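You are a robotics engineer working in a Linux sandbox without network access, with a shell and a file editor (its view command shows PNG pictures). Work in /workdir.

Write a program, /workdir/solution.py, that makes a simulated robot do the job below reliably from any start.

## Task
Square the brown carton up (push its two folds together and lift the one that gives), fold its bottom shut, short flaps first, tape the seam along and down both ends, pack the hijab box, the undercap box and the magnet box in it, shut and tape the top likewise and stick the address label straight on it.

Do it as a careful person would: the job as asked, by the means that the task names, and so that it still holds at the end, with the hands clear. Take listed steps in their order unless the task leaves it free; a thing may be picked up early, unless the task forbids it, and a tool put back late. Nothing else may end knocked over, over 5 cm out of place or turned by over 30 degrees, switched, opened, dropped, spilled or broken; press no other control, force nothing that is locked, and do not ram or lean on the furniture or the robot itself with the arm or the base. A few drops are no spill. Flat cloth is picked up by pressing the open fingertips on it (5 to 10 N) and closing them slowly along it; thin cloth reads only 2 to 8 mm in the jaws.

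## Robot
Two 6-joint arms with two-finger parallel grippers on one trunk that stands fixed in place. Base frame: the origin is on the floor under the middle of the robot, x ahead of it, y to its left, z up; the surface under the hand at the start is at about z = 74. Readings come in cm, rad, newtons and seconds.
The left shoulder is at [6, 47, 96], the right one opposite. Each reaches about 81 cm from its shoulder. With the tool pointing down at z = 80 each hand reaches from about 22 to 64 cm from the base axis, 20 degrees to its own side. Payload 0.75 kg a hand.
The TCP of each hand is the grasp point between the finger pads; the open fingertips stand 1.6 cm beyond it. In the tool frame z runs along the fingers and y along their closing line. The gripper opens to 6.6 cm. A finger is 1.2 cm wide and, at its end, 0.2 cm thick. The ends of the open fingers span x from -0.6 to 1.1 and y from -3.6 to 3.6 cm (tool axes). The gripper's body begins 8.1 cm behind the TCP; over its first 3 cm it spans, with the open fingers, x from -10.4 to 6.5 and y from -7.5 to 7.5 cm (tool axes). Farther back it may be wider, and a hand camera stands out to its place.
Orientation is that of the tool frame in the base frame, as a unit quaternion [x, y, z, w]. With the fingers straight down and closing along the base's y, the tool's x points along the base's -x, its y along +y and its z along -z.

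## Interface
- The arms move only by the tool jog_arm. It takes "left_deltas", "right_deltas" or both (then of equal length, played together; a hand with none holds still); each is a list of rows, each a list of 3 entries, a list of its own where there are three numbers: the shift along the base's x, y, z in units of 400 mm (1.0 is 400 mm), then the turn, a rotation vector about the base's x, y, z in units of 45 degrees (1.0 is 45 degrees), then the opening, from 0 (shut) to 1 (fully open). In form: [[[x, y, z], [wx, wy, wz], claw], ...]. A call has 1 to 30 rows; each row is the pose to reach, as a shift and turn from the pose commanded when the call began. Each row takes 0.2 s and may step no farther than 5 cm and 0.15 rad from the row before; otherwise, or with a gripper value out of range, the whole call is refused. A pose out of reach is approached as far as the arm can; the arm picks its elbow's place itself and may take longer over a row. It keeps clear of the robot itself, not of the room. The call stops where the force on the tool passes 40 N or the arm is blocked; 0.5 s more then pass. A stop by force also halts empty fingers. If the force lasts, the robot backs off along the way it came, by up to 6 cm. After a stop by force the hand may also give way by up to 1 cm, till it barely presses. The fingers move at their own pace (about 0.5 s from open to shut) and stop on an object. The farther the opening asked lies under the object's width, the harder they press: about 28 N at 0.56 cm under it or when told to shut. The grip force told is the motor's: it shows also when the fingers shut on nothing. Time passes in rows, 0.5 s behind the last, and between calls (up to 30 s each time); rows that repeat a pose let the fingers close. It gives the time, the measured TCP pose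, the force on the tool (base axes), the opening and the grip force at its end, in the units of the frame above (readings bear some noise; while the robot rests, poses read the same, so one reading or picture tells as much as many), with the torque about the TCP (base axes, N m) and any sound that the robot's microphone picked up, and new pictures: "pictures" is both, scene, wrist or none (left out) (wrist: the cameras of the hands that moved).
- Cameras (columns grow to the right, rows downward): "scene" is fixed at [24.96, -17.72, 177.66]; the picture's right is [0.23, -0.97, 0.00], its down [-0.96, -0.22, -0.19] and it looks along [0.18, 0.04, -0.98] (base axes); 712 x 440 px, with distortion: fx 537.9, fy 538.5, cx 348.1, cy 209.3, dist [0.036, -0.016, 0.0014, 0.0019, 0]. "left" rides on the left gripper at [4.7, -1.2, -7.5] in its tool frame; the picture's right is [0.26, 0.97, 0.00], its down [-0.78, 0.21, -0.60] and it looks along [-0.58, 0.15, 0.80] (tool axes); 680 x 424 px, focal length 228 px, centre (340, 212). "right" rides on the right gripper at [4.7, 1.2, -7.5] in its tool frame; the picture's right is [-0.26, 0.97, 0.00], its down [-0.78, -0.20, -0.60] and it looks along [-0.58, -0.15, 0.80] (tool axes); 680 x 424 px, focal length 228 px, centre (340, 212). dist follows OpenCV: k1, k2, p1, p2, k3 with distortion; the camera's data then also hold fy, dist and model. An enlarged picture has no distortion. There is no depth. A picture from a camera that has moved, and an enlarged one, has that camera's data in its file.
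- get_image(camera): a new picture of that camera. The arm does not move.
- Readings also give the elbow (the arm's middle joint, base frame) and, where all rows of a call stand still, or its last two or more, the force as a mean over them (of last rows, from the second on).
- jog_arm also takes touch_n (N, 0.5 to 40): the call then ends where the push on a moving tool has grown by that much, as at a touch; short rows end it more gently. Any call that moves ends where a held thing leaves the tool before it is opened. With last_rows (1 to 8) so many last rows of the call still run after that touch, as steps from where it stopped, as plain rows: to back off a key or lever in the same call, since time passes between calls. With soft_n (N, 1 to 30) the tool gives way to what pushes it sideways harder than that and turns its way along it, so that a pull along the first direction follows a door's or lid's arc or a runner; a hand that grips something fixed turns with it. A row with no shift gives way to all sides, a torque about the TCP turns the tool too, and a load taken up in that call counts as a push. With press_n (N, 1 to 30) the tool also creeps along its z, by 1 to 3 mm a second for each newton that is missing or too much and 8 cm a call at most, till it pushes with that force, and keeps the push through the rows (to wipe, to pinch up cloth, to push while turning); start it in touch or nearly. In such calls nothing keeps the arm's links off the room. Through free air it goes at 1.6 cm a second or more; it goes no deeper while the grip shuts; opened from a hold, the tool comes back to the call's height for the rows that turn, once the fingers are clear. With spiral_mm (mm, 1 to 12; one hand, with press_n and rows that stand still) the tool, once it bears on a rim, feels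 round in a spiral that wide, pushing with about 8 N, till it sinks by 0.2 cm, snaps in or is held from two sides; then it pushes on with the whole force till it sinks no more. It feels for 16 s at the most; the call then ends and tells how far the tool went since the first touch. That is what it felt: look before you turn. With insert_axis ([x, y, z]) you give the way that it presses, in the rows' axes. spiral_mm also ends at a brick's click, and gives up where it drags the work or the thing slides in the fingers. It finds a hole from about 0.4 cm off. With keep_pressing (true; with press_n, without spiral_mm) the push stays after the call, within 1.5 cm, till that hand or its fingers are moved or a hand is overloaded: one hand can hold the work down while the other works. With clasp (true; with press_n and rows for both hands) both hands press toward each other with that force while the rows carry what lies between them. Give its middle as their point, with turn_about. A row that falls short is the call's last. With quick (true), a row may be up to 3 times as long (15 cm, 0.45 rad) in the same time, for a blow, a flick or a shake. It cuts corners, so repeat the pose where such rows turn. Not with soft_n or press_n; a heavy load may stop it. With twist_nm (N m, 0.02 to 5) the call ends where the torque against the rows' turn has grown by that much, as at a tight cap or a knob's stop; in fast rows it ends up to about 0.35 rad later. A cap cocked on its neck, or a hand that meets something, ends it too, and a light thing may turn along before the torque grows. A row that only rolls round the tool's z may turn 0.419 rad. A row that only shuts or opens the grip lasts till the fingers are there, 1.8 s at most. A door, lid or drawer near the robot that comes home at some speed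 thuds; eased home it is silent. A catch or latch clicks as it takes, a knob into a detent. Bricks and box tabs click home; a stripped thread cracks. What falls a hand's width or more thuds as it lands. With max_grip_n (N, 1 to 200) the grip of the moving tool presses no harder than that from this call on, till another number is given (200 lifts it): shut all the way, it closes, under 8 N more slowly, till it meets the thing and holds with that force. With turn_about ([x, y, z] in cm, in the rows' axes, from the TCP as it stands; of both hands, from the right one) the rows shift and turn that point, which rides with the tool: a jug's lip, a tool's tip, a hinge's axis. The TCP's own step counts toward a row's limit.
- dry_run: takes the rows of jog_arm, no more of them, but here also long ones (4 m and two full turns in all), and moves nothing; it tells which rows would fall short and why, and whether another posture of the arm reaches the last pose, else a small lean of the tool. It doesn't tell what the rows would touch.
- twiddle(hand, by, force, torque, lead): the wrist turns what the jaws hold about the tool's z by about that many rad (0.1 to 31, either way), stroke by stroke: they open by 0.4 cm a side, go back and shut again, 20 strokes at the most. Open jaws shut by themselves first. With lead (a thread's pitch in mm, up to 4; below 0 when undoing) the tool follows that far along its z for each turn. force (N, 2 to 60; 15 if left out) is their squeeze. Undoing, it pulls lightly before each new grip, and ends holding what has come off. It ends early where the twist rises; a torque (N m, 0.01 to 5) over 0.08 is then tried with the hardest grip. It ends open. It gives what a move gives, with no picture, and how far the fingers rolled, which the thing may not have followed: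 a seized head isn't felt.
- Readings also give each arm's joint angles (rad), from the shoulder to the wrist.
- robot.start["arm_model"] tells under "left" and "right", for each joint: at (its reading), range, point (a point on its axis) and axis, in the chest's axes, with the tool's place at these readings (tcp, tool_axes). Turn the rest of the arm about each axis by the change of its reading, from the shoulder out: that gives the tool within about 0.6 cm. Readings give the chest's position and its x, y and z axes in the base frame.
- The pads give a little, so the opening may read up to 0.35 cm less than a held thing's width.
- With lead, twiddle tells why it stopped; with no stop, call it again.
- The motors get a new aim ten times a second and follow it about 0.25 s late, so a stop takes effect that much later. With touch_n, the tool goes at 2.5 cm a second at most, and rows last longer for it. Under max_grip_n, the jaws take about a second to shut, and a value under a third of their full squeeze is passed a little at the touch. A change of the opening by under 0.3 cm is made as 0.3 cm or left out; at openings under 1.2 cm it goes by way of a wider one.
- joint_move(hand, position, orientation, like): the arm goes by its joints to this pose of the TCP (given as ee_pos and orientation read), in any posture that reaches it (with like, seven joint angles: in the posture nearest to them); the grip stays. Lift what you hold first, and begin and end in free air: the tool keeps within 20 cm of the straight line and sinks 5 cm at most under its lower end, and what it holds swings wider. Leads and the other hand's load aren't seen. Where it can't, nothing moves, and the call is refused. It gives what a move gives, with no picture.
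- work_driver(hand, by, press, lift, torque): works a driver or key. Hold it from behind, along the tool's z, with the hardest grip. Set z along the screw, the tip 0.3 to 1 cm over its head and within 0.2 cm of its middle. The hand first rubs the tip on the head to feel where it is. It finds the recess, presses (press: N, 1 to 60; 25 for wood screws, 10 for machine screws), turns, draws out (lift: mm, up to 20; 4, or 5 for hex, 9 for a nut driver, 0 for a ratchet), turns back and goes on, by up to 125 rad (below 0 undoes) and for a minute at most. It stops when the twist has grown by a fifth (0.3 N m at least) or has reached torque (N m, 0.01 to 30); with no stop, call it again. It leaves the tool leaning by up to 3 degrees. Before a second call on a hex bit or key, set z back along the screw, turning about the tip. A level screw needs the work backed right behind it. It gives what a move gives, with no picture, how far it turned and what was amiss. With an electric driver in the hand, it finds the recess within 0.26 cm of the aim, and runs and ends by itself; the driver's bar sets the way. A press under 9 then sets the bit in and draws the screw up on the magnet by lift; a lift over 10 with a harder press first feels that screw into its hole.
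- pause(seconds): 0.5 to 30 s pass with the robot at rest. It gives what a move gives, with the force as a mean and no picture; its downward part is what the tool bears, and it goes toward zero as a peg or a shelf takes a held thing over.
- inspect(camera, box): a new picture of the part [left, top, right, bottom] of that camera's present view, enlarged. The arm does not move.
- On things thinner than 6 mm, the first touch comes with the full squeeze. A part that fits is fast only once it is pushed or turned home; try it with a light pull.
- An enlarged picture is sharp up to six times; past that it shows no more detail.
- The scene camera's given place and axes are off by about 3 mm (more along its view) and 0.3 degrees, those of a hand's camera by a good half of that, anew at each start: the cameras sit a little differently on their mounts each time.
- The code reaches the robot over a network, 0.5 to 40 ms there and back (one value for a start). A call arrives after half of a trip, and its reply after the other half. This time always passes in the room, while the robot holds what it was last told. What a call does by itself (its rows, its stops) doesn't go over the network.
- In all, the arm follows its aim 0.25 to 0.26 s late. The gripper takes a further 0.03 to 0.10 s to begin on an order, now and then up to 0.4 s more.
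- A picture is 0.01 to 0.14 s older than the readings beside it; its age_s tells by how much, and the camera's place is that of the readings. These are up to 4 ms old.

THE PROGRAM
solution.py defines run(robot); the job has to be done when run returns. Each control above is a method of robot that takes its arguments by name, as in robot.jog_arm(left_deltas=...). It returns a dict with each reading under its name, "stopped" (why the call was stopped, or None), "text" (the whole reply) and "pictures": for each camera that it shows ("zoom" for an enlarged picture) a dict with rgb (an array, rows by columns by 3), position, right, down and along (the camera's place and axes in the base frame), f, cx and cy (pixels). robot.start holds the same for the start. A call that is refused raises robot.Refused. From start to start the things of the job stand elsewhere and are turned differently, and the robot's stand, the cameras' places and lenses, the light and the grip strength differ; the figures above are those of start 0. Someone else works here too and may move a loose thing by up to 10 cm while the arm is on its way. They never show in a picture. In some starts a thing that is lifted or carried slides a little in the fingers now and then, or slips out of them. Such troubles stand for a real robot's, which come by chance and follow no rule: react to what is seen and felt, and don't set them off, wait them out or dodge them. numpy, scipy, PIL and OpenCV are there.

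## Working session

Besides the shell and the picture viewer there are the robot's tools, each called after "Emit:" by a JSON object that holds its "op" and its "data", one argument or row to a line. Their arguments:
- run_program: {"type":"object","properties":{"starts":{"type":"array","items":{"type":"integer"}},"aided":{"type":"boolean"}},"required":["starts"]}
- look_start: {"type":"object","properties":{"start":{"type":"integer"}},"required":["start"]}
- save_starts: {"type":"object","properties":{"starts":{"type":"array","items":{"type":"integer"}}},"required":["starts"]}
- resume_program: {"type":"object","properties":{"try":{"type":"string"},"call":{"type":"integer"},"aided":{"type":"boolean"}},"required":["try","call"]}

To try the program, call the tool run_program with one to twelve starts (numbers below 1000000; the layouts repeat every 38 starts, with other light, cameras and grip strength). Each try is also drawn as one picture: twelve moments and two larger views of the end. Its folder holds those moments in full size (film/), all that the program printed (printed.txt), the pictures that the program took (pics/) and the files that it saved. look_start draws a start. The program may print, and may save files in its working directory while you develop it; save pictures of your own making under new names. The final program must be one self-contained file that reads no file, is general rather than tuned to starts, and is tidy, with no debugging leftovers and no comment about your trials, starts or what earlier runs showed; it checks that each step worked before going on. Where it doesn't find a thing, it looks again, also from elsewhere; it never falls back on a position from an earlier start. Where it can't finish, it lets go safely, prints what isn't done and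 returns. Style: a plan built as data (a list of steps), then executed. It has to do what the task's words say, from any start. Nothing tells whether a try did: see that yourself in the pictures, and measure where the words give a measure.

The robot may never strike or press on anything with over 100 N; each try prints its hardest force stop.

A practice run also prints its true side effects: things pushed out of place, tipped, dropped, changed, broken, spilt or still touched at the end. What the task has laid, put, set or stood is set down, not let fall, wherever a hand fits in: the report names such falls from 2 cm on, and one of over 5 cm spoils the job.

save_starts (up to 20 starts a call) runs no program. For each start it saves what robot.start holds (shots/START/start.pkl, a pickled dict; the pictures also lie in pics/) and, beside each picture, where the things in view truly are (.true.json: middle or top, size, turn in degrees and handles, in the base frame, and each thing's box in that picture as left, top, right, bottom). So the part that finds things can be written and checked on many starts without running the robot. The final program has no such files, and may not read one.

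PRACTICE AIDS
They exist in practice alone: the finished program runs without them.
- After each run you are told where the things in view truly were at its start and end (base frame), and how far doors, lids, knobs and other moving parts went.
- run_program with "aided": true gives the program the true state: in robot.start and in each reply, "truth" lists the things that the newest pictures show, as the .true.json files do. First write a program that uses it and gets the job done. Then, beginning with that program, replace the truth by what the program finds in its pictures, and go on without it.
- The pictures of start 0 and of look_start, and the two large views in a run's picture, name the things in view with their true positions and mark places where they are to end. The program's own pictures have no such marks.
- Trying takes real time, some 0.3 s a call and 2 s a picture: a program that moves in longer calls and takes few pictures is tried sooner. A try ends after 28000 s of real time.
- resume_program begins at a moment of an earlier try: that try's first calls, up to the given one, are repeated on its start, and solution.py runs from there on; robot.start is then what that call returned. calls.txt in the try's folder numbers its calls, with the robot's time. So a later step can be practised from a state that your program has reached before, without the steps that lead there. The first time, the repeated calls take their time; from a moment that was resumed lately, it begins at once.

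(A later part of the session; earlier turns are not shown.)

```bash
cd /workdir; cat src/40_job.py; ls -d */ | head -20; ls -d tries/192* 2>/dev/null | head -20
```

```text
# --------------------------------------------------------------------------------------------
# Looking around
# --------------------------------------------------------------------------------------------

WORK_AREA = grid((30, 62), (-58, 32), TABLE + 3, 4).reshape(-1, 3)


def shadow(hand, pose, eye, points):
    """The share of the points that an arm at this pose hides from the eye."""
    _, _, joints = chain(hand, postures(hand, pose)[0])
    parts = [(a + (b - a) * share, 5.5) for a, b in ((joints[1], joints[2]), (joints[2], joints[3]))
             for share in (0.25, 0.5, 0.75, 1)]
    parts += [(pose.p - back * pose.R[:, 2], radius) for back, radius in ((2, 5), (10, 10))]
    rays = (points - eye) / np.linalg.norm(points - eye, axis=1, keepdims=True)
    return np.any([np.linalg.norm(np.cross(rays, centre - eye), axis=1) < radius
                   for centre, radius in parts], axis=0).mean()


def rest_pose(hand, eye, points):
    """A high pose near the shoulder from which the arm hides the least of the points."""
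    def pose(swing, out):
        way = heading(MIRROR[hand] * swing)
        return tip_at(SHOULDER[hand] + out * way + 9 * Z, lean(way, 0))

    options = [(swing, 25) for swing in (25, 10, -10, -35, -60, -85, 55, 85)] + [(-40, 45)]
    return pose(*min(options, key=lambda option: shadow(hand, pose(*option), eye, points)
                     + abs(option[0] - 25) / 5000 + option[1] / 500))


def camera_pose(hand, eye, target, top):
    """The pose that puts a hand's camera at eye, looking at target, its fingers toward top."""
    side = MIRROR[hand]
    right, along = unit((-0.26 * side, 0.97, 0)), unit((-0.58, -0.15 * side, 0.8))
    sight = unit(target - eye)
    across = unit(np.cross(top, sight))
    R = (np.column_stack([across, np.cross(sight, across), sight])
         @ np.array([right, np.cross(along, right), along]))
    R = matrix(rotvec(R))
    return Pose(eye - R @ (4.7, 1.2 * side, -7.5), R)


def fingertip_offset(view, pose):
    """How far the tip of the shut fingers is seen from where the readings put it, or None."""
    tip, (x, _, z) = pose.p + TIP * pose.R[:, 2], pose.R.T
    sight = unit(tip - view.eye)
    ahead = unit(z - (z @ sight) * sight)
    aside = np.cross(sight, ahead)
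    patch = grid((-4.5, 3), (-3.5, 3.5), 0, 0.05)
    grey = np.maximum(view.robot(), view.likeness(GREY))
    grey = view.sample(grey, tip + patch[..., :1] * ahead + patch[..., 1:2] * aside) > 0.5
    labels, _ = ndimage.label(ndimage.binary_opening(grey, np.ones((5, 5))))
    finger = patch[np.isin(labels, labels[0][labels[0] > 0])]
    if not len(finger) or finger[:, 0].max() > 2.5:
        return None
    end = finger[:, 0].max()
    last = finger[finger[:, 0] > end - 1.0]
    if np.ptp(last[:, 1]) > 2.6:
        return None
    return (end + 0.3 - 0.6 * abs(x @ ahead)) * ahead + last[:, 1].mean() * aside


class Job:
    """The robot, and what it knows about the things on the table."""

    def __init__(self, robot):
        self.robot, self.room = robot, Room()
        self.body = Body(robot, self.room)
        self.left, self.right = self.body.arms
        self.camera_error = (ZERO, ZERO)
        self.scene = View(robot.start['pictures']['scene'])
        self.found_in = self.carton_view = None
        self.carton = self.gun = self.label = self.rim = self.flaps = None
        self.squaring = self.standing = self.flipping = self.gun_home = None
        self.held = self.gun_hold = self.pinch = None
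        self.boxes = {}

    def look(self):
        self.scene = View(self.robot.get_image(camera='scene')['pictures']['scene'], *self.camera_error)
        return self.scene

    def zoom(self, point, radius):
        """An enlarged scene picture round a point."""
        size = self.scene.size
        half = np.minimum(radius * self.scene.scale(point) * size / size[1], size / 2)
        middle = np.clip(self.scene.project(point), half, size - half)
        box = np.r_[middle - half, middle + half].round().astype(int).tolist()
        picture = self.robot.inspect(camera='scene', box=box)['pictures']['zoom']
        return View(picture, *self.camera_error, self.scene.balance)

    def wrist_view(self, arm):
        picture = self.robot.get_image(camera=arm.hand)['pictures'][arm.hand]
        twist, eye = arm.pose.R @ arm.reported.R.T, vec(*picture['position'])
        return View(picture, arm.pose.p + twist @ (eye - arm.reported.p) - eye, rotvec(twist))

    def stand_clear(self, points=WORK_AREA, arms=None):
        """Takes the arms out of the scene camera's sight of the points."""
        rests = {arm: rest_pose(arm.hand, self.scene.eye, points) for arm in arms or self.body.arms}
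        rests = {arm: pose for arm, pose in rests.items() if norm(pose.p - arm.goal.p) > 0.5}
        if rests:
            self.body.travel([rests])

    def views(self, point, radius, wide=False):
        """Ever new views of a part of the table: from the scene camera, then from a hand."""
        self.stand_clear(point + grid((-radius, radius), (-radius, radius), 0, 3).reshape(-1, 3))
        if not wide:
            yield self.zoom(point, 1.2 * radius)
        yield self.look()
        arm = self.left if point[1] > -3 else self.right
        for swing in (0, 50, -50):
            way = heading(bearing(point - SHOULDER[arm.hand]) + swing)
            poses = [camera_pose(arm.hand, point - back * way + 27 * Z, point + 6 * way, Z)
                     for back in (6, 12, 18, 24)]
            poses = [pose._replace(grip=1) for pose in poses
                     if best_posture(arm.hand, [pose])[1] > 0
                     and self.room.clearance(outer_points(pose._replace(grip=1))) > 3]
            if poses and not len(arm.extent):
                self.body.reach(arm, poses[0])
                self.body.go(arm, Pose())
                yield self.wrist_view(arm)

    def find(self, name, finder, point, radius, wide=False):
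        for view in self.views(point, radius, wide):
            found = finder(view)
            if found:
                self.found_in = view
                return found
        raise Trouble(f'the {name} is not to be seen')


class Calibration:
    """A Kalman filter for the offsets of the arms' joints and the error of the scene camera."""

    JOINTS = {'left': slice(0, 6), 'right': slice(6, 12)}
    SHIFT, TWIST = slice(12, 15), slice(15, 18)

    def __init__(self):
        self.state = np.zeros(18)
        joints = np.radians([2, 1.5, 2, 4.5, 3, 2])
        self.spread = np.diag(np.r_[joints, joints, [0.35] * 3, [0.005] * 3] ** 2)
        # With the fingers straight down, the readings place the tool well.
        for hand, out in itertools.product(self.JOINTS, (25, 50)):
            q = postures(hand, Pose(SHOULDER[hand] + vec(out, 0, -18), lean(X, 0)))[0]
            rows = np.zeros((3, 18))
            rows[:, self.JOINTS[hand]] = jacobian(hand, q)[:3]
            self.update(rows / 0.35, np.zeros(3))

    def rows(self, hand, q, eye):
        """How the fingertip's place in the picture depends on the state, in units of its noise."""
        pose = chain(hand, q)[0]
        sight = pose.p + TIP * pose.R[:, 2] - eye
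        rows = np.zeros((3, 18))
        rows[:, self.JOINTS[hand]] = jacobian(hand, q, TIP * Z)[:3]
        rows[:, self.SHIFT], rows[:, self.TWIST] = -np.eye(3), np.cross(sight, np.eye(3)).T
        return (np.eye(3) - np.outer(unit(sight), unit(sight))) @ rows / 0.15

    def surprise(self, rows):
        return rows @ self.spread @ rows.T + np.eye(len(rows))

    def update(self, rows, error):
        """Takes in a measurement, unless it is too far from what was expected."""
        weight = np.linalg.inv(self.surprise(rows))
        if error @ weight @ error > 25:
            return False
        gain = self.spread @ rows.T @ weight
        self.state, self.spread = self.state + gain @ error, self.spread - gain @ rows @ self.spread
        return True

    def hand_to(self, job):
        for arm in job.body.arms:
            arm.offsets = self.state[self.JOINTS[arm.hand]]
        job.camera_error = self.state[self.SHIFT], self.state[self.TWIST]


def showing_poses(job, arm):
    """Poses that show the shut fingers to the scene camera against something that is not grey."""
    scene, options = job.scene, []
    grey = np.maximum(scene.robot(), scene.likeness(GREY))
    around = grid((-2.8, 2.8), (-2.8, 2.8), 0, 0.4).reshape(-1, 3) @ scene.axes
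    tips = [vec(x, y, TABLE + up) for x in (34, 41, 48) for y in range(-35, 26, 6) for up in (11, 16, 25)]
    tips = [tip for tip in tips if scene.sample(grey, tip + around, outside=1.0).mean() < 0.02]
    for tip, swing, tilt in itertools.product(tips, (-55, -25, 0, 25, 55), (45, 68)):
        pose = tip_at(tip, lean(heading(bearing(tip - SHOULDER[arm.hand]) + swing), tilt), 0)
        q, points = postures(arm.hand, pose)[0], outer_points(pose)
        if (slack(arm.hand, pose) > 5 and abs(unit(tip - scene.eye) @ pose.R[:, 2]) < 0.5
                and q[WRIST_BEND] > 0.3 and best_posture(arm.hand, [pose])[1] > 0.1
                and points[:, 0].max() < 56 and points[:, 2].min() > TABLE + 10.5):
            options.append((pose, q))
    return options


def calibrate(job):
    """Shows the fingertips to the scene camera to learn how far the readings are off."""
    calibration = Calibration()
    calibration.hand_to(job)
    for arm in job.body.arms:
        job.stand_clear()
        options, sightings = showing_poses(job, arm), 0
        for _ in range(min(9, len(options))):
            gains = [np.linalg.det(calibration.surprise(calibration.rows(arm.hand, q, job.scene.eye)))
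                     for _, q in options]
            pose, _ = options.pop(int(np.argmax(gains)))
            job.body.reach(arm, pose)
            job.body.go(arm, Pose())
            view = job.zoom(pose.p, 8)
            offset = fingertip_offset(view, arm.pose)
            if offset is not None:
                sightings += calibration.update(calibration.rows(arm.hand, arm.joints, view.eye),
                                                offset / 0.15)
            calibration.hand_to(job)
            if sightings == 5:
                break
        if sightings < 2:
            raise Trouble(f'the scene camera does not show the {arm.hand} fingertips')


def find_flat_carton(job):
    guess = job.carton or Place(43, -16, -100)
    job.carton = job.find('flat carton', lambda view: fit_flat_carton(view, guess, 18, 50),
                          vec(43, -20, TABLE), 22, wide=True)
    job.room.blocks['carton'] = Block(job.carton.shifted(WIDTH / 2), LENGTH + WIDTH, 2 * TUBE, 1.3)


def note_box(job, box, place):
    job.boxes[box] = place
    job.room.blocks[box.name] = Block(place, *box.size)


def find_box(job, box):
    if box in job.boxes:
        point, radius = job.boxes[box].at(), 16
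    else:
        point, radius = vec(45, 15, TABLE), 22
    place = job.find(box.name, lambda view: spot_box(view, box), point, radius, wide=True)
    closer = fit_box(job.zoom(place.at(up=2), 9), box, place, 2, 90)
    note_box(job, box, closer[0] if closer else place)


def find_boxes(job):
    for box in job.boxes:
        find_box(job, box)


def find_gun(job):
    guess = job.gun or Place(50, -50, 5)
    job.gun = job.find('tape gun', lambda view: fit_gun(view, guess, 16, 32) or spot_gun(view),
                       guess.at(), 18, wide=True)
    note_gun(job)


def note_gun(job):
    job.room.blocks['gun'] = Block(job.gun.shifted(6.5, -0.5), 19, 12.5, 5.8)
    job.room.blocks['gun handle'] = Block(job.gun.shifted(-8.8, -1.8), 13.5, 3.2, 4.2)


def find_label(job):
    point = job.label.at() if job.label else vec(60, 18, TABLE)
    job.label = job.find('address label', spot_label, point + FEEDER_HEIGHT * Z, 16, wide=True)
    job.room.blocks['feeder'] = Block(job.label.shifted(2.6), 12, 12, FEEDER_HEIGHT)
    job.room.blocks['label'] = Block(job.label, *LABEL_SIZE, FEEDER_HEIGHT)


def chart_table(job):
    """Finds the table's near edge, and what else stands on it."""
    job.stand_clear()
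    view, room = job.look(), job.room
    room.blocks = {name: block for name, block in room.blocks.items() if name not in Room.UNSEEN}
    cells = room.cells()
    wood = view.sample(view.likeness(WOOD), cells) > 0.5
    lanes = wood[:, (cells[0, :, 1] > -50) & (cells[0, :, 1] < 25)]
    step = ndimage.correlate1d(lanes.mean(axis=1), [-1, -1, -1, 1, 1, 1])[:50]
    room.edge = float(cells[np.argmax(step), 0, 0])
    known = np.any([hidden(block.place.local(cells), block.place.local(view.eye),
                           cuboid((block.length + 1.2, block.width + 1.2, block.height + 0.2)))
                    for block in room.blocks.values()], axis=0)
    seen = (view.sample(view.robot(), cells, outside=1.0) < 0.3) & (cells[..., 0] > room.edge + 1)
    bare, depth = view.sample(view.likeness(BARE_TABLE), cells) > 0.5, view.sample(view.depth, cells)
    bare &= depth < 1.42 * np.median(depth[bare & seen & ~known])
    clutter = ndimage.binary_closing(~bare & seen & ~known, iterations=4) & ~known
    clutter = ndimage.binary_opening(ndimage.binary_fill_holes(clutter), np.ones((3, 3)))
    clutter &= (cells[..., 1] > job.gun.y - 4) | (cells[..., 0] > job.gun.x + 20)
    # The foot of a shiny thing mirrors the table, so only its upper part shows.
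    behind = cells + (cells - view.eye) * 2 / (view.eye[2] - TABLE)
    clutter |= room.read(clutter.astype(float), behind) > 0.4
    free = ndimage.binary_closing(bare | known, iterations=1) & (cells[..., 0] > room.edge) & ~clutter
    sheets = ndimage.binary_closing(view.sample(view.likeness(WHITE), cells) > 0.5, iterations=3)
    room.chart(clutter, ndimage.binary_opening(sheets & clutter, iterations=6), free)


def survey(job):
    job.stand_clear()
    job.look()
    calibrate(job)
    find_flat_carton(job)
    find_gun(job)
    find_label(job)
    for box in BOXES:
        find_box(job, box)
    chart_table(job)
    job.squaring = squaring_place(job)
dev/
pics/
runs/
shots/
src/
src_bak1/
src_bak10/
src_bak11/
src_bak12/
src_bak13/
src_bak14/
src_bak15/
src_bak16/
src_bak2/
src_bak3/
src_bak4/
src_bak5/
src_bak6/
src_bak7/
src_bak8/
```

```bash
cd /workdir; ls runs | tail -15; ls runs/192_start125; grep -n -A28 '>> 3 ' runs/192_start125/log.txt | head -60; sed -n 150,185p runs/192_start125/calls.txt | cut -c1-200; cat dev/harness.py
```

```text
190_start90
190_start92
191_start75
192_start114
192_start116
192_start118
192_start120
192_start123
192_start124
192_start125
192_start127
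192_start129
192_start131
192_start132
192_start145
calls.txt
film
film.png
log.txt
pics
printed.txt
solution.py
state_s0.pkl
state_s1.pkl
state_s2.pkl
state_s3.pkl
state_s4.pkl
state_s5.pkl
state_s6.pkl
views
22:>> 3 stand the carton bottom up call 155 t=302 18:07:22
23-   fit_lying_carton ([41.8, -7.6, -84.9], 93) TRUE [41.2, -7.6, -86.0] {'rbf': 0, 'rw': 93, 'bbf': 0, 'rtf': 0} (74.2, 0) 18.2s
24-   confirm [-0.2, -0.1, 0.0] 0 0.57 0.57
25-   squeeze 5 missing 0.5 F [0.4, 3.5, -1.0] [1.1, -4.9, -1.0] lag [0.1, 0.1] give 0.16 0.24
26-   fit_standing_carton ([41.8, -2.2, -54.0], (90, 0, 90, 0, 0)) TRUE [39.3, -2.9, -54.0] {'lbf': 0, 'lw': 88, 'ltf': 0} (89.5, 180) 100.3s
27-== saved s4 call 172 t=347
28->> 4 fold the short bottom flaps call 172 t=347 18:09:57
29-   fit_standing_carton ([41.8, -2.2, -54.0], (90, 0, 90, 0, 0)) TRUE [39.3, -2.9, -54.0] {'lbf': 0, 'lw': 88, 'rtf': 0, 'ftf': 0} (89.5, 180) 82.5s
30-   confirm [-0.2, 0.1, 0.0] 0 0.63 0.63
31-   squeeze 5 missing -0.5 F [-0.1, -0.4, -1.3] [3.2, -4.6, -0.6] lag [-0.0, 0.2] give 0.06 0.52
32-   fit_standing_carton ([37.4, -6.2, -52.4], (90, 0, 90, 0, 0)) TRUE [35.0, -7.2, -52.0] {'rtf': 2, 'lbf': 0, 'ftf': 0, 'lw': 89} (89.5, 180) 57.5s
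33-   confirm [-0.1, 0.1, 0.0] 1 0.51 0.51
34-   fit_standing_carton ([37.8, -6.5, -52.1], (90, 85, 90, 85, 0)) TRUE [35.8, -7.9, -52.0] {'rtf': 1, 'lbf': 0, 'ftf': 0, 'lw': 92} (89.5, 180) 9.6s
35-== saved s5 call 200 t=454
36->> 5 fold the long bottom flaps call 200 t=454 18:13:38
37-   fit_standing_carton ([37.7, -6.5, -52.5], (90, 85, 90, 85, 0)) TRUE [35.8, -7.9, -52.0] {'rtf': 1, 'lbf': 0, 'ftf': 0, 'lw': 92} (89.5, 180) 13.7s
38-== saved s6 call 201 t=454
39->> 6 tape the bottom call 201 t=454 18:13:54
40-   fit_standing_carton None TRUE [35.8, -7.9, -52.0] {'rtf': 1, 'lbf': 0, 'ftf': 0, 'lw': 92} (89.5, 180) 14.8s
41-   fit_standing_carton None TRUE [35.8, -7.9, -52.0] {'rtf': 1, 'lbf': 0, 'ftf': 0, 'lw': 92} (89.5, 180) 13.8s
42-   fit_standing_carton ([37.7, -6.5, -52.4], (50, 78, 84, 18, 0)) TRUE [35.8, -7.9, -52.0] {'rtf': 1, 'lbf': 0, 'ftf': 0, 'lw': 92} (89.5, 180) 15.5s
43-   confirm [0.1, 0.1, 0.0] 0 0.57 0.57
44-   squeeze 5 missing -0.5 F [-3.4, 5.0, -1.3] [3.7, -4.1, -1.2] lag [-0.0, 0.2] give 0.07 0.43
45-   fit_standing_carton ([37.3, -15.4, -47.0], (84, 78, 90, 18, 0)) TRUE [35.1, -17.0, -46.0] {'rtf': 1, 'ftf': 0} (89.5, 180) 43.3s
46-   grip 9.6 2.24
47-   grip 30.3 2.16
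48-   gun hold True [0.3, 0.0, -0.0] -0.1 2.16
49-   gun_sits_well True TRUE droop 1 centre [-0.4, 0.1, 2.7] handle [-9.7, -1.6, 2.6] 0.9s
50-   confirm [-0.2, 9.6, 0.0] 0 0.51 0.51
150 265.1 s jog_arm
151 295.6 s pause
152 298.4 s jog_arm
153 299.5 s jog_arm
154 301.9 s jog_arm
155 302.0 s inspect
156 306.1 s inspect
157 313.4 s jog_arm
158 314.8 s joint_move
159 319.3 s jog_arm
160 319.3 s get_image
161 322.9 s jog_arm
162 323.6 s jog_arm
163 324.5 s jog_arm
164 325.5 s jog_arm
165 331.2 s jog_arm
166 334.6 s jog_arm
167 336.7 s jog_arm
168 338.5 s jog_arm
169 341.5 s jog_arm
170 342.9 s joint_move
171 347.4 s jog_arm
172 347.4 s inspect
173 367.1 s jog_arm
174 367.1 s inspect
175 386.0 s jog_arm
176 387.4 s joint_move
177 390.7 s jog_arm
178 390.7 s get_image
179 394.4 s jog_arm
180 395.1 s jog_arm
181 396.0 s jog_arm
182 397.0 s jog_arm
183 399.1 s jog_arm
184 400.9 s jog_arm
185 402.6 s jog_arm
import pickle,time,json,sys,traceback,os,glob
np.set_printoptions(precision=2, suppress=True, linewidth=160)
LOGF=None
def log(*a):
    global LOGF
    LOGF=LOGF or open('log.txt','w'); print(*a,file=LOGF,flush=True)
class Proxy:
    def __init__(s,robot,calls=0): s._r=robot; s.start=robot.start; s.Refused=robot.Refused; s.calls=calls; s.truth={}; s.time=robot.start.get('time',0); s._note(robot.start)
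    def _note(s,r):
        if r.get('truth'):
            s.newest=r['truth']
            for t in r['truth']: s.truth[t['name']]=dict(t,call=s.calls)
        s.time=r.get('time',s.time)
    def __getattr__(s,name):
        f=getattr(s._r,name)
        def call(**k):
            s.calls+=1; r=f(**k); s._note(r)
            x=' | '.join(l for l in r['text'].split('\n') if l and not l.startswith(('time','left_','right_','chest','left joints allow','right joints allow','stop')))
            if k.get('max_grip_n') and 'right_deltas' in k: log('   grip',r['right_gripper_force'],r['right_opening'])
            if name in('jog_arm','joint_move','pause') and (r.get('stopped') or x): log(f'   !! call {s.calls}',r.get('stopped') or '',x[:200])
            return r
        return call
def pack_state(o):
    return o
def save_job(job,tag):
    r=job.robot; job.robot=job.body.robot=None; wm=job.body.__dict__.pop('move',None)
    mod=sys.modules.get(Job.__module__)
    try:
        import io
        class P(pickle.Pickler):
            def persistent_id(s,o):
                if isinstance(o,type) and globals().get(o.__name__) is o and o.__module__==Job.__module__: return o.__name__
                if callable(o) and getattr(o,'__name__',None) and globals().get(o.__name__) is o and getattr(o,'__module__',None)==Job.__module__: return o.__name__
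        with open(f'state_{tag}.pkl','wb') as f: P(f).dump((r.calls,job))
    finally:
        job.robot=job.body.robot=r
        if wm: job.body.move=wm
    log(f'== saved {tag} call {r.calls} t={r.time:.0f}')
def load_job(robot,run,tag):
    class U(pickle.Unpickler):
        def persistent_load(s,n): return globals()[n]
    d=sorted(glob.glob(f'/workdir/runs/{run}*'))[0]
    calls,job=U(open(f'{d}/state_{tag}.pkl','rb')).load()
    job.robot=job.body.robot=Proxy(robot,calls); return job
def tr(job,name):
    return job.robot.truth.get(name)

def truth_carton(job):
    o={t['name'][13:] or 'front wall':t for t in job.robot.newest if t['name'].startswith('brown') and 'centre' in t}
    ang={''.join(w[0] for w in k.split()):round(t['now']) for k,t in o.items() if 'now' in t}
    P=None; f=o.get('front wall')
    if f and f['centre'][2]<75: P=Place(*f['centre'][:2],f['yaw'])
    elif f and job.carton:
        yaw=job.carton.yaw+wrap(f['yaw']-job.carton.yaw,180); c=vec(*f['centre']); n=heading(yaw+90)
        P=Place(*(c+n*7.55*np.sign((job.carton.at()-c)@n))[:2],yaw)
    return P,ang,f and (f['centre'][2],f['tilt'])
def spy(name,show):
    f=globals()[name]
    def g(*a,**k):
        t=time.time(); r=f(*a,**k); log('  ',name,show(r,*a),f'{time.time()-t:.1f}s'); return r
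    g.__name__=name; globals()[name]=g
JOB=[None]
def rnd(x): return None if x is None else np.round(np.array(x,float),1).tolist()
def keep(kind,view,**k):
    job=JOB[0]; os.makedirs('views',exist_ok=True)
    pickle.dump(dict(kind=kind,rgb=view.rgb,eye=view.eye,axes=view.axes,focal=view.focal,centre=view.centre,lens=view.lens,balance=view.balance,truth=job.robot.newest,**k),open(f'views/{job.robot.calls:04d}_{kind}.pkl','wb'))
def spies(job):
    JOB[0]=job
    def tc(): P,a,z=truth_carton(job); return f'TRUE {rnd(P)} {a} {z}'
    def flat(r,view,*a): return f'{rnd(r)} TRUE {rnd(truth_carton(job)[0])}'
    def lying(r,view,guess,reach,angles): keep('lying',view,guess=tuple(guess),reach=reach,angles=list(angles),true=rnd(truth_carton(job)[0])); return f'{r and (rnd(r[0]),r[1])} {tc()}'
    def standing(r,view,rim,guess,flaps,reach): keep('standing',view,rim=rim,guess=tuple(guess),flaps=tuple(flaps),reach=reach,true=rnd(truth_carton(job)[0])); return f'{r and (rnd(r[0]),tuple(r[1]))} {tc()}'
    spy('fit_flat_carton',flat); spy('fit_lying_carton',lying); spy('fit_standing_carton',standing)
def steps(job,*fs):
    for f in fs:
        name=getattr(f,'__name__',None) or f.func.__name__
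        log('>>',name,f'call {job.robot.calls} t={job.robot.time:.0f}')
        try: f(job)
        except Exception as e:
            log(traceback.format_exc()[-700:]); print('FAILED',name,repr(e)); save_job(job,'fail'); return False
        save_job(job,f'{job.robot.calls}')
    return True
def watch(job,fn):
    m=job.body.move
    def move(*a,**k):
        r=m(*a,**k); fn(); return r
    job.body.move=move
def wrist_zoom(job,arm,point,px=60):
    v=job.wrist_view(arm); c=v.project(point); b=np.r_[c-(px*1.6,px),c+(px*1.6,px)]; b=np.clip(b,0,np.r_[v.size,v.size])
    job.robot.inspect(camera=arm.hand,box=b.round().astype(int).tolist())
class Done(Exception): pass

def walls(job):
    return {''.join(w[0] for w in (t['name'][13:] or 'f w').split()):(rnd(t['centre']),round(t.get('yaw',0)),round(t.get('tilt',0)),round(t.get('now',0))) for t in job.robot.newest if t['name'].startswith('brown') and 'centre' in t and ('wall' in t['name'] or t['name']=='brown carton')}
def chop(job,fn,n=3):
    m=job.body.move
    def move(w,**k):
        r=True
        for i in range(0,len(w),n):
            r=m(w[i:i+n],**k); fn()
            if not r: break
        return r
    job.body.move=move
def nosweep(job):
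    s=job.body._sweep
    def sweep_(*a):
        m=job.body.__dict__.pop('move',None); s(*a)
        if m: job.body.move=m
    job.body._sweep=sweep_
def roller_true(job,place,top):
    t=next((t for t in job.robot.newest if t['name']=='red tape gun'),None)
    if not t or not t.get('handles'): return None
    c=vec(*t['centre']); d=unit(c-vec(*t['handles'][0])); n=place.n; w=unit(-n+d*(d@n)); a=turn(w,-10.9)@d; l=np.cross(w,a)
    return rnd(place.local(c+14.2*a-5*l)-top*Z),round(math.degrees(math.asin(a@place.u))),round(math.degrees(math.asin(a@n)))
def trace_roller(job,pics=True):
    g=Roller.go
    def go(s,tilt,point,push=ZERO):
        r=g(s,tilt,point,push); t=''
        if pics:
            job.robot.get_image(camera='scene'); P,ang,_=truth_carton(job); P=P or s.place
            t=f"TRUE {roller_true(job,P,s.top)}"
        log('   go',job.robot.calls,rnd(point),tilt,round(norm(push),1),'at',rnd(s.at()),'lead',rnd(s.lead),'pt',rnd(s.arm.point-(GUN_ROLLER-GUN_HOLD.p)@GUN_HOLD.R),'F',rnd(s.force()),'pry',round(s.twist),t,job.body.heard)
        return r
    Roller.go=go
    si=Roller.sight
    def sight(s): p=s.at(); si(s); log('   sight was',rnd(p),'now',rnd(s.at()),'TRUE',roller_true(s.job,truth_carton(s.job)[0] or s.place,s.top))
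    Roller.sight=sight
def eye_at(job,arm,eye,target,px=None):
    best=max((best_posture(arm.hand,[p])[1],i,p) for i,top in enumerate((Z,X,-X,Y,-Y,-Z+0.01*X)) for p in [camera_pose(arm.hand,eye,target,top)._replace(grip=1)] if job.room.clearance(outer_points(p))>1.5 and outer_points(p)[:,2].min()>TABLE+1.5)
    log('eye',best[:2]); job.body.reach(arm,best[2]); job.body.go(arm,Pose())
    if px: wrist_zoom(job,arm,target,px)
    else: job.wrist_view(arm)
def show_tape(job):
    top=job.rim+.2; P=job.carton
    job.stand_clear(); job.zoom(P.at(0,0,top),10)
    for arm,s in((job.left,-1),(job.right,1)):
        if not len(arm.extent): eye_at(job,arm,P.at(s*24,0,top+8),P.at(s*11.3,0,top-2),90)
    job.stand_clear()

def truth_box(job,box):
    t=next((t for t in job.robot.newest if t['name']==box.name),None)
    return t and (rnd(t['centre']),t['yaw'],t.get('tilt'))
def instrument():
    global attempt, carry_out
    att,co=attempt,carry_out
    def attempt(job,action):
        def logged(job):
            try: action(job)
            except Exception as e:
                log(f'XX call {job.robot.calls}',repr(e),' < '.join(f'{f.name}:{f.lineno}' for f in traceback.extract_tb(e.__traceback__)[:0:-1][:5])); raise
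        return att(job,logged)
    def carry_out(job,step):
        i=[k for k,s in enumerate(PLAN) if s is step][0]; save_job(job,f's{i}'); log('>>',i,step.what,f'call {job.robot.calls} t={job.robot.time:.0f}',time.strftime('%H:%M:%S'))
        if i>=STOP[0]: raise Done
        return co(job,step)
    spy('look_closely',lambda r,job,box,place,d:f'{box.name} {rnd(r)} exp {rnd(place)} TRUE {truth_box(job,box)}')
    spy('nudge_box',lambda r,job,arm,pose,n:f'{arm.hand} tip {rnd(n.tip)} shift {rnd(n.shift)} press {n.press} end {rnd(n.end)} z {rnd(pose.R[:,2]*10)}')
    spy('find_boxes',lambda r,job:' '.join(f'{b.name[0]} {rnd(p)} T {(truth_box(job,b) or (0,0))[:2]}' for b,p in job.boxes.items()))
    spy('choose_parking',lambda r,job,boxes:f'{rnd(job.standing)} {rnd(job.flipping)} '+' '.join(f'{m[0].name[0]} {rnd(m[1])} {rnd(m[3])}' for m in r))
    def gun_true(r,job,*a):
        t=next((t for t in job.robot.newest if t['name']=='red tape gun'),None)
        if not t or not t.get('handles'): return f'{r} no truth'
        p=job.right.pose; pl=GUN_HOLD; c,h=(pl.R@((vec(*q)-p.p)@p.R)+pl.p for q in (t['centre'],t['handles'][0])); d=c-h
        return f'{r} TRUE droop {round(math.degrees(math.atan2(d[2],d[0])))} centre {rnd(c)} handle {rnd(h)}'
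    spy('gun_sits_well',gun_true)
STOP=[99]
def go_on(job,first=0,stop=99):
    STOP[0]=stop; spies(job); instrument(); undone=PLAN[first:]
    try:
        while undone and carry_out(job,undone[0]): undone.pop(0)
    except Done: return
    attempt(job,Job.stand_clear); print('UNDONE',undone[0].what) if undone else print('ALL DONE'); log('END',[s.what for s in undone][:1],job.robot.time,time.strftime('%H:%M:%S'))
def gun_in_hand(job,pic=False):
    job.robot.get_image(camera='scene'); t=next((t for t in job.robot.newest if t['name']=='red tape gun'),None)
    if pic or not t: job.robot.get_image(camera='right'); t=t or next((t for t in job.robot.newest if t['name']=='red tape gun'),None)
    p=job.right.pose
    if not t or not t.get('handles'): log('   gun not seen',job.right.opening); return
    c=(vec(*t['centre'])-p.p)@p.R; h=(vec(*t['handles'][0])-p.p)@p.R; d=c-h
    log('   gun',job.robot.calls,'centre',rnd(c),'handle',rnd(h),'droop',round(math.degrees(math.atan2(d[2],abs(d[0])))),'open',job.right.opening,'tilt',t['tilt'])
```

```bash
cd /workdir; cat src/20_arms.py
```

```text
# --------------------------------------------------------------------------------------------
# The arms
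# --------------------------------------------------------------------------------------------

TIP = 1.6
OPENING = 6.6
SHOULDER = {'left': vec(6, 47, 96), 'right': vec(6, -47, 96)}
MIRROR = {'left': -1, 'right': 1}
UPPER_ARM, FOREARM, WRIST_TO_TCP = vec(6, 0, 30), 30.0, 20.0
ARM_LENGTH = norm(UPPER_ARM) + FOREARM
JOINT_LOW = vec(-3.05, -1.81, 0.035, -3.05, -1.83, -3.05)
JOINT_HIGH = vec(3.05, 1.22, 3.10, 3.05, 2.19, 3.05)
WRIST_BEND = 4
FOLDED = vec(0.1, -0.35, 2.0)
RAISED = vec(-0.35, 1.3)

# The joints are soft: their stiffness (N cm/rad), how far friction and gravity leave them behind
# their command (rad), and how uncertain the torques are that follow from this (N cm).
STIFFNESS = vec(6000, 26500, 22700, 1200, 4000, 1000)
DRAG = vec(2.2, 10, 6, 3.5, 4, 3) / 1000
SAG = vec(0.5, -6, -3.5, 0, 0, 0) / 1000
TORQUE_NOISE = vec(15, 250, 140, 6, 15, 5)

# A pose of the TCP, the opening (0 to 1) and the force to exert there. None keeps what was.
Pose = namedtuple('Pose', 'p R grip push', defaults=(None,) * 4)


def tip_at(point, R, grip=None, push=None):
    return Pose(point - TIP * R[:, 2], R, grip, push)


def moved(pose, shift):
    return pose._replace(p=pose.p + shift)


def about_z(angle):
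    sin, cos = math.sin(angle), math.cos(angle)
    return np.array([[cos, -sin, 0], [sin, cos, 0], [0, 0, 1]])


def about_y(angle):
    sin, cos = math.sin(angle), math.cos(angle)
    return np.array([[cos, 0, sin], [0, 1, 0], [-sin, 0, cos]])


def chain(hand, q):
    """The TCP's pose at these joint angles, with each joint's axis and a point on it."""
    side, shoulder = MIRROR[hand], SHOULDER[hand]
    base = about_z(side * q[0])
    elbow = shoulder + base @ about_y(q[1]) @ UPPER_ARM
    forearm = base @ about_y(q[1] + q[2])
    wrist = elbow + FOREARM * forearm[:, 2]
    rolled = forearm @ about_z(side * q[3])
    R = rolled @ about_y(q[4]) @ about_z(side * q[5])
    axes = [side * Z, base[:, 1], base[:, 1], side * forearm[:, 2], rolled[:, 1], side * R[:, 2]]
    points = [shoulder, shoulder, elbow, wrist, wrist, wrist]
    return Pose(wrist + WRIST_TO_TCP * R[:, 2], R), np.array(axes), np.array(points)


def jacobian(hand, q, point=ZERO):
    """How a point of the tool (tool axes) moves and turns with the joints."""
    pose, axes, points = chain(hand, q)
    return np.vstack([np.cross(axes, pose.p + pose.R @ point - points).T, axes.T])


def slack(hand, pose):
    """How much farther the arm could stretch at this pose."""
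    return ARM_LENGTH - norm(pose.p - WRIST_TO_TCP * pose.R[:, 2] - SHOULDER[hand])


def within_reach(hand, pose, spare):
    """The pose, drawn toward the shoulder if the arm could not stretch that much farther."""
    inward = unit(SHOULDER[hand] - pose.p + WRIST_TO_TCP * pose.R[:, 2])
    return moved(pose, max(0.0, spare - slack(hand, pose)) * inward)


def postures(hand, pose):
    """The joint angles for a pose, with the wrist bent one way and the other."""
    wrist = pose.p - WRIST_TO_TCP * pose.R[:, 2] - SHOULDER[hand]
    upper, crook = norm(UPPER_ARM), math.atan2(UPPER_ARM[0], UPPER_ARM[2])
    swing, side = math.atan2(wrist[1], wrist[0]), MIRROR[hand]
    bend = math.acos(min(1.0, (wrist @ wrist - upper ** 2 - FOREARM ** 2) / (2 * upper * FOREARM)))
    lift = (math.atan2(norm(wrist[:2]), wrist[2]) - crook
            - math.atan2(FOREARM * math.sin(bend), upper + FOREARM * math.cos(bend)))
    M = (about_z(swing) @ about_y(lift + bend + crook)).T @ pose.R
    roll, spin = math.atan2(M[1, 2], M[0, 2]), math.atan2(M[2, 1], -M[2, 0])
    pitch = math.acos(min(1.0, max(-1.0, M[2, 2])))
    return [vec(side * swing, lift, bend + crook, side * wrap(roll + half, math.tau), sign * pitch,
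                side * wrap(spin + half, math.tau)) for sign, half in ((1, 0), (-1, math.pi))]


def posture_near(hand, pose, near):
    options = postures(hand, pose)
    for q in options:
        q[3::2] = near[3::2] + wrap(q[3::2] - near[3::2], math.tau)
    return min(options, key=lambda q: np.abs(q - near).sum())


def blend(a, b, share):
    R = matrix(share * rotvec(b.R @ a.R.T)) @ a.R
    push = None if a.push is None or b.push is None else a.push + share * (b.push - a.push)
    return Pose(a.p + share * (b.p - a.p), R, b.grip, push)


def steps_between(a, b, length, angle):
    return max(1, math.ceil(max(norm(b.p - a.p) / length, norm(rotvec(b.R @ a.R.T)) / angle) - 1e-6))


def best_posture(hand, path):
    """The posture to begin a path in, and how easily the arm follows it (over 0 if it can)."""
    poses = [path[0]]
    for a, b in zip(path, path[1:]):
        count = steps_between(a, b, 6, 0.2)
        poses += [blend(a, b, (i + 1) / count) for i in range(count)]
    reach = (min(slack(hand, pose) for pose in poses) - 3.5) / 10
    options = []
    for first in postures(hand, path[0]):
        Q = np.array(list(itertools.accumulate(poses, lambda q, pose: posture_near(hand, pose, q),
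                                               initial=first)))
        margin = min((Q - JOINT_LOW).min(), (JOINT_HIGH - Q).min(),
                     (Q[:, WRIST_BEND] * np.sign(first[WRIST_BEND])).min() - 0.1) - 0.08
        options.append((min(margin, 0.4) - 0.04 * np.abs(Q[:, 3]).mean(), margin, first))
    _, margin, first = max(options, key=lambda option: option[0])
    return first, min(reach, margin)


class Arm:
    """One arm: where it is meant to be, what it is told, and where it is."""

    def __init__(self, hand, reading):
        self.hand, self.offsets = hand, np.zeros(6)
        self.empty()
        self.relax()
        self.read(reading)
        self.restart(min(1.0, self.opening / OPENING))

    def empty(self):
        self.carry(TIP * Z, 0.0, ZERO, np.zeros((0, 3)))

    def carry(self, point, weight, centre, extent):
        """Notes the held thing: where it works, its weight and centre, and its outer points."""
        self.point, self.weight, self.centre, self.extent = point, weight, centre, extent

    def read(self, reading):
        self.reported = Pose(vec(*reading[self.hand + '_ee_pos']),
                             Rotation.from_quat(reading[self.hand + '_orientation']).as_matrix())
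        self.motors = posture_near(self.hand, self.reported,
                                   np.delete(reading[self.hand + '_joint angles'], 2))
        self.opening = reading[self.hand + '_opening']

    @property
    def joints(self):
        return self.motors + self.offsets

    @property
    def pose(self):
        return chain(self.hand, self.joints)[0]

    def restart(self, grip):
        """Takes the measured pose as the commanded one, which is roughly so after a stop."""
        self.told, self.goal = self.reported, self.pose._replace(grip=grip, push=ZERO)
        self.q, self.drag, self.told_exactly = self.joints, np.zeros(6), False

    def relax(self):
        """Forgets the corrections that were made to the commands."""
        self.bias, self.trim = SAG, np.zeros(6)

    def _holding_torque(self, q):
        return self.weight * jacobian(self.hand, q, self.centre)[2]

    def aim(self, goal):
        """The command that brings the soft arm to a goal and makes it push there."""
        q = posture_near(self.hand, goal, self.q)
        self.drag = np.clip(self.drag + (q - self.q) / 0.003, -1, 1)
        self.q, self.goal = q, goal
        torque = goal.push @ jacobian(self.hand, q, self.point)[:3] + self._holding_torque(q)
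        lead = DRAG * (1 + self.weight / 12) * self.drag + self.bias + torque / STIFFNESS
        motors = chain(self.hand, q - self.offsets)[0]
        lead = self.trim + jacobian(self.hand, q - self.offsets) @ lead
        return within_reach(self.hand, Pose(motors.p + lead[:3], matrix(lead[3:]) @ motors.R, goal.grip), 2)

    def at(self, place, R, grip=None, push=None):
        """The pose that puts the working point at a place."""
        return Pose(place - R @ self.point, R, grip, push)

    def place(self):
        """Where the working point is."""
        return self.pose.p + self.pose.R @ self.point

    def lag(self):
        """How far the working point is short of its goal."""
        return self.goal.p + self.goal.R @ self.point - self.place()

    def correct(self):
        """Takes up what the arm falls short by in free air."""
        shift = np.clip(self.goal.p - self.pose.p, -1.5, 1.5)
        twist = np.clip(rotvec(self.goal.R @ self.pose.R.T), -0.06, 0.06)
        self.trim = self.trim + 0.8 * np.r_[shift, twist]

    def force(self, free=None):
        """The force on the working point, from how far the joints yield.

        free is a direction in which the force is known to be small.
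        """
        q, told = self.joints, posture_near(self.hand, self.told, self.motors)
        yielded = self.motors - told + SAG + DRAG * self.drag
        torque = (STIFFNESS * yielded + self._holding_torque(q)) / TORQUE_NOISE
        lever = jacobian(self.hand, q, self.point)[:3].T / TORQUE_NOISE[:, None]
        if free is not None:
            lever, torque = np.vstack([lever, free / 1.5]), np.r_[torque, 0]
        return np.linalg.lstsq(lever, torque, rcond=None)[0]

    def give(self, direction):
        """How far the working point yields to one newton."""
        lever = direction @ jacobian(self.hand, self.q, self.point)[:3]
        return float((lever ** 2 / STIFFNESS).sum())


def hand_points(grip):
    """Points on the outside of a hand (tool axes): fingers, rail, camera, bracket and wrist."""
    half = grip * OPENING / 2
    points = [(x * (0.6 + 0.34 * back), y * min(half + 0.2 + 0.5 * back, 6.5), TIP - back)
              for back in (0, 1.2, 2.5, 4, 6.5) for x in (-1, 0, 1) for y in (-1, 1)]
    points += [(x, y, z) for x in (-2, 2) for y in (-7.5, -4, 0, 4, 7.5) for z in (-8.1, -11.1)]
    points += [(x, y, z) for x in (-10.4, -7) for y in (-2.2, 0, 2.2) for z in (-8.1, -10, -12)]
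    points += [(6.5, y, z) for y in (-2.5, 0, 2.5) for z in (-6.8, -9.5)]
    points += [(x, y, z) for x in (-3.5, 3.5) for y in (-3.5, 3.5) for z in (-15, -19, -23)]
    return np.array(points, float)


def outer_points(pose, extent=np.zeros((0, 3))):
    return pose.p + np.vstack([hand_points(pose.grip), extent]) @ pose.R.T


def sweep(hand, start, end, lift):
    """Poses along a straight line of the joints, with the arm raised in between."""
    shares = np.linspace(0, 1, 8 + math.ceil(np.abs(end - start).sum() / 0.02))[:, None]
    line = start + shares * (end - start)
    line[:, 1:3] += lift * np.clip(5 * np.minimum(shares, 1 - shares), 0, 1) * (RAISED - line[:, 1:3])
    poses = [chain(hand, q)[0] for q in line]
    kept = poses[:1]
    for pose, following in zip(poses[1:], poses[2:]):
        if steps_between(kept[-1], following, 4.4, 0.135) > 1:
            kept.append(pose)
    return kept[1:] + poses[-1:]


class Body:
    """Both arms, moved together."""

    def __init__(self, robot, room):
        self.robot, self.room = robot, room
        self.left, self.right = self.arms = Arm('left', robot.start), Arm('right', robot.start)
        self.heard = ''

    def _take(self, reading):
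        self.heard += ''.join(line for line in reading['text'].splitlines() if line.startswith('heard'))
        for arm in self.arms:
            arm.read(reading)

    def _jog(self, commands, goals, options):
        """Plays the commands for these goals. Gives the goals to go on with, and why they stopped."""
        rows = {arm.hand + '_deltas': [[((c.p - arm.told.p) / 40).tolist(),
                                        (rotvec(c.R @ arm.told.R.T) / (math.pi / 4)).tolist(),
                                        float(np.clip(c.grip, 0, 1))] for c in path]
                for arm, path in commands.items()}
        reading = self.robot.jog_arm(**rows, **options)
        self._take(reading)
        for arm, path in commands.items():
            arm.told = path[-1]
        if reading['stopped']:
            for arm in self.arms:
                arm.restart(arm.goal.grip)
            lost = re.search(r'row (\d+) \((\w+) hand\): the held thing left', reading['stopped'])
            if lost and not len(getattr(self, lost[2]).extent):
                # The open fingers have only come off something that they touched.
                return goals[int(lost[1]) - 1:], None
            return [], reading['stopped']
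        short = re.search(r'out of reach.*?row (\d+)(?:.*?short by ([\d.]+) cm and ([\d.]+) rad)?', reading['text'])
        if not short:
            return [], None
        for arm, goal in goals[int(short[1]) - 1].items():
            arm.told, arm.told_exactly = arm.aim(goal._replace(p=arm.pose.p, R=arm.pose.R)), False
        slight = short[2] and float(short[2]) < 1 and float(short[3]) < 0.08
        return goals[int(short[1]):], None if slight else 'a pose was out of reach'

    def move(self, waypoints, speed=4.0, spin=0.12, hold=0, may_stop=False, **options):
        """Follows straight lines through waypoints, each a pose for every arm that moves.

        speed and spin are cm and rad to a row. Tells whether the arms got to the end.
        """
        arms = list(waypoints[0])
        last, goals = {arm: arm.goal for arm in arms}, []
        for waypoint in waypoints:
            full = {arm: Pose(*(old if new is None else new
                                for old, new in zip(last[arm], waypoint[arm]))) for arm in arms}
            count = max(max(steps_between(last[arm], full[arm], speed, spin),
                            math.ceil(norm(full[arm].push - last[arm].push) / 2.5)) for arm in arms)
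            goals += [{arm: blend(last[arm], full[arm], (i + 1) / count) for arm in arms}
                      for i in range(count)]
            last = full
        goals += [last] * hold
        self.heard = ''
        while goals:
            commands, rows = {arm: [arm.told] for arm in arms}, []
            while goals and len(rows) < 25 and all(
                    norm(rotvec(goals[0][arm].R @ arm.told.R.T)) < 2.7 for arm in arms):
                aims = {arm: arm.aim(goal) for arm, goal in goals[0].items()}
                count = max(steps_between(commands[arm][-1], aims[arm], 4.9, 0.148) for arm in arms)
                rows += [goals.pop(0)] * count
                for arm, path in commands.items():
                    path += [blend(path[-1], aims[arm], (i + 1) / count) for i in range(count)]
            left_over, why = self._jog({arm: path[1:] for arm, path in commands.items()}, rows, options)
            if why and may_stop:
                return False
            if why:
                raise Trouble(f'the arm stopped ({why})')
            goals = left_over + goals
        return True

    def go(self, arm, *poses, **options):
        return self.move([{arm: pose} for pose in poses], **options)

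    def shift(self, arm, by, **options):
        return self.go(arm, Pose(arm.goal.p + by), **options)

    def wait(self, seconds):
        self._take(self.robot.pause(seconds=seconds))

    def settle(self, *arms, times=1):
        """Brings arms that are in free air onto their goals."""
        for _ in range(times):
            for arm in arms:
                arm.correct()
            self.move([{arm: Pose() for arm in arms}])
        for arm in arms:
            arm.correct()

    def touch_down(self, arms, depth, step):
        """Lowers the hands step by step, each until it bears on something."""
        for _ in range(round(depth / step)):
            free = [arm for arm in arms if arm.lag()[2] > -0.38]
            if free:
                self.move([{arm: Pose(arm.goal.p - step * Z) for arm in free}])

    def level(self, arm, tolerance=0.06):
        """Works the arm through its friction to just the height of its goal."""
        for _ in range(8):
            short = arm.goal.p[2] - arm.pose.p[2]
            if abs(short) < tolerance:
                return
            change = np.r_[np.linalg.solve(jacobian(arm.hand, arm.q)[:3, :3], short * Z), ZERO]
            reverses = (change * arm.drag < 0) & (np.abs(change) > 0.001)
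            arm.drag = np.where(reverses, np.sign(change) / 2, arm.drag)
            arm.bias = arm.bias + change
            self.go(arm, Pose())

    def set_joints(self, arm, motors):
        """Commands the joints themselves, after which the commanded pose is known exactly."""
        pose = chain(arm.hand, motors)[0]
        reading = self.robot.joint_move(hand=arm.hand, position=pose.p.tolist(),
                                        orientation=Rotation.from_matrix(pose.R).as_quat().tolist(),
                                        like=np.insert(motors, 2, 0).tolist())
        self._take(reading)
        arm.restart(arm.goal.grip)
        if reading['stopped']:
            raise Trouble(f"the arm stopped ({reading['stopped']})")
        arm.told, arm.told_exactly = pose, True

    def flip_wrist(self, arm):
        """Bends a nearly straight wrist over to its other side, which jogging cannot do."""
        motors = arm.q - arm.offsets
        motors[WRIST_BEND] *= -1
        self.set_joints(arm, motors)

    def _route(self, arm, end, grip):
        """The lowest sweep to a posture that keeps the hand and its load clear of the room."""
        def clearance(pose):
            points = outer_points(pose._replace(grip=grip), arm.extent)
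            return min(self.room.clearance(points), points[:, 2].min() - TABLE)

        wanted = np.clip(0.8 * min(clearance(arm.goal), clearance(chain(arm.hand, end)[0])), 1, 3)
        routes = []
        for lift in (0, 0.15, 0.3, 0.5, 0.8):
            poses = sweep(arm.hand, arm.q, end, lift)
            lacking = sum(max(0.0, wanted - clearance(pose)) for pose in poses)
            routes.append((lacking + lift, poses))
            if not lacking:
                break
        return [pose._replace(grip=grip, push=ZERO) for pose in min(routes, key=lambda r: r[0])[1]]

    def _sweep(self, ends, grips):
        routes = {arm: self._route(arm, end, grips[arm]) for arm, end in ends.items()}
        for arm in ends:
            arm.relax()
        self.move([{arm: route[min(i, len(route) - 1)] for arm, route in routes.items()}
                   for i in range(max(map(len, routes.values())))], speed=4.5, spin=0.14)

    def travel(self, waypoints):
        """Swings the arms through free air to the first waypoint, in postures that suit them all."""
        ends, grips, folded = {}, {}, {}
        for arm, first in waypoints[0].items():
            ends[arm], ease = best_posture(arm.hand, [waypoint[arm] for waypoint in waypoints])
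            if ease < -0.2:
                raise Trouble(f'the {arm.hand} arm cannot reach that')
            grips[arm] = arm.goal.grip if first.grip is None else first.grip
            bend = arm.q[WRIST_BEND]
            if bend * ends[arm][WRIST_BEND] < 0:
                rolls = ends[arm] if bend > 0 else arm.q
                folded[arm] = np.r_[FOLDED, rolls[3], 0.3 * np.sign(bend), rolls[5]]
        if folded:
            self._sweep(folded, grips)
        for arm in folded:
            self.flip_wrist(arm)
        self._sweep(ends, grips)
        for arm, end in ends.items():
            if np.abs(arm.joints - end).max() > 0.5:
                raise Trouble(f'the {arm.hand} arm took another posture')
            if not arm.told_exactly:
                goal = arm.goal
                self.set_joints(arm, arm.motors + SAG)
                self.go(arm, goal)
            arm.correct()

    def reach(self, arm, *poses):
        self.travel([{arm: pose} for pose in poses])


Block = namedtuple('Block', 'place length width height')


def block_distance(block, points):
    local = block.place.local(points)
    beyond = np.stack([np.abs(local[..., 0]) - block.length / 2,
                       np.abs(local[..., 1]) - block.width / 2, local[..., 2] - block.height], -1)
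    return np.linalg.norm(np.maximum(beyond, 0), axis=-1) + np.minimum(beyond.max(axis=-1), 0)


class Room:
    """What stands in the hands' way: known things as blocks, and other clutter as maps."""

    CORNER, CELLS, CELL = vec(15, -85), (150, 300), 0.5
    LOW, TALL = 4.5, 30.0
    UNSEEN = {'unseen near': Block(Place(55, 0, 0), 60, 180, 9.5),
              'unseen far': Block(Place(75, 0, 0), 28, 180, TALL)}

    def __init__(self):
        self.blocks = {'platform': Block(Place(0, 0, 0), 42, 140, 10.5), **self.UNSEEN}
        self.edge = 25.0
        self.clutter, self.free = {}, np.zeros(self.CELLS)

    def cells(self):
        index = np.moveaxis(np.indices(self.CELLS), 0, -1)
        return np.dstack([self.CORNER + self.CELL * index, np.full(self.CELLS, TABLE)])

    def chart(self, low, tall, free):
        """Takes the cells that hold low or tall clutter, and those that are free."""
        self.clutter = {height: self.CELL * np.maximum(ndimage.distance_transform_edt(~mask) - 0.8, 0)
                        for height, mask in ((self.LOW, low), (self.TALL, tall)) if mask.any()}
        self.free = self.CELL * ndimage.distance_transform_edt(free)

    def read(self, chart, points):
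        index = np.moveaxis((points[..., :2] - self.CORNER) / self.CELL, -1, 0)
        return ndimage.map_coordinates(chart, index, order=1, mode='nearest')

    def elbow_room(self, points):
        """How far points lie inside the free part of the table."""
        return self.read(self.free, points)

    def distances(self, points, without=()):
        """How far points are from everything on the table but the things named."""
        found = [np.hypot(self.read(chart, points), np.maximum(points[..., 2] - TABLE - height, 0))
                 for height, chart in self.clutter.items()]
        found += [block_distance(block, points) for name, block in self.blocks.items()
                  if name not in without]
        return np.min(found, axis=0)

    def clearance(self, points, without=()):
        return float(self.distances(points, without).min())
```

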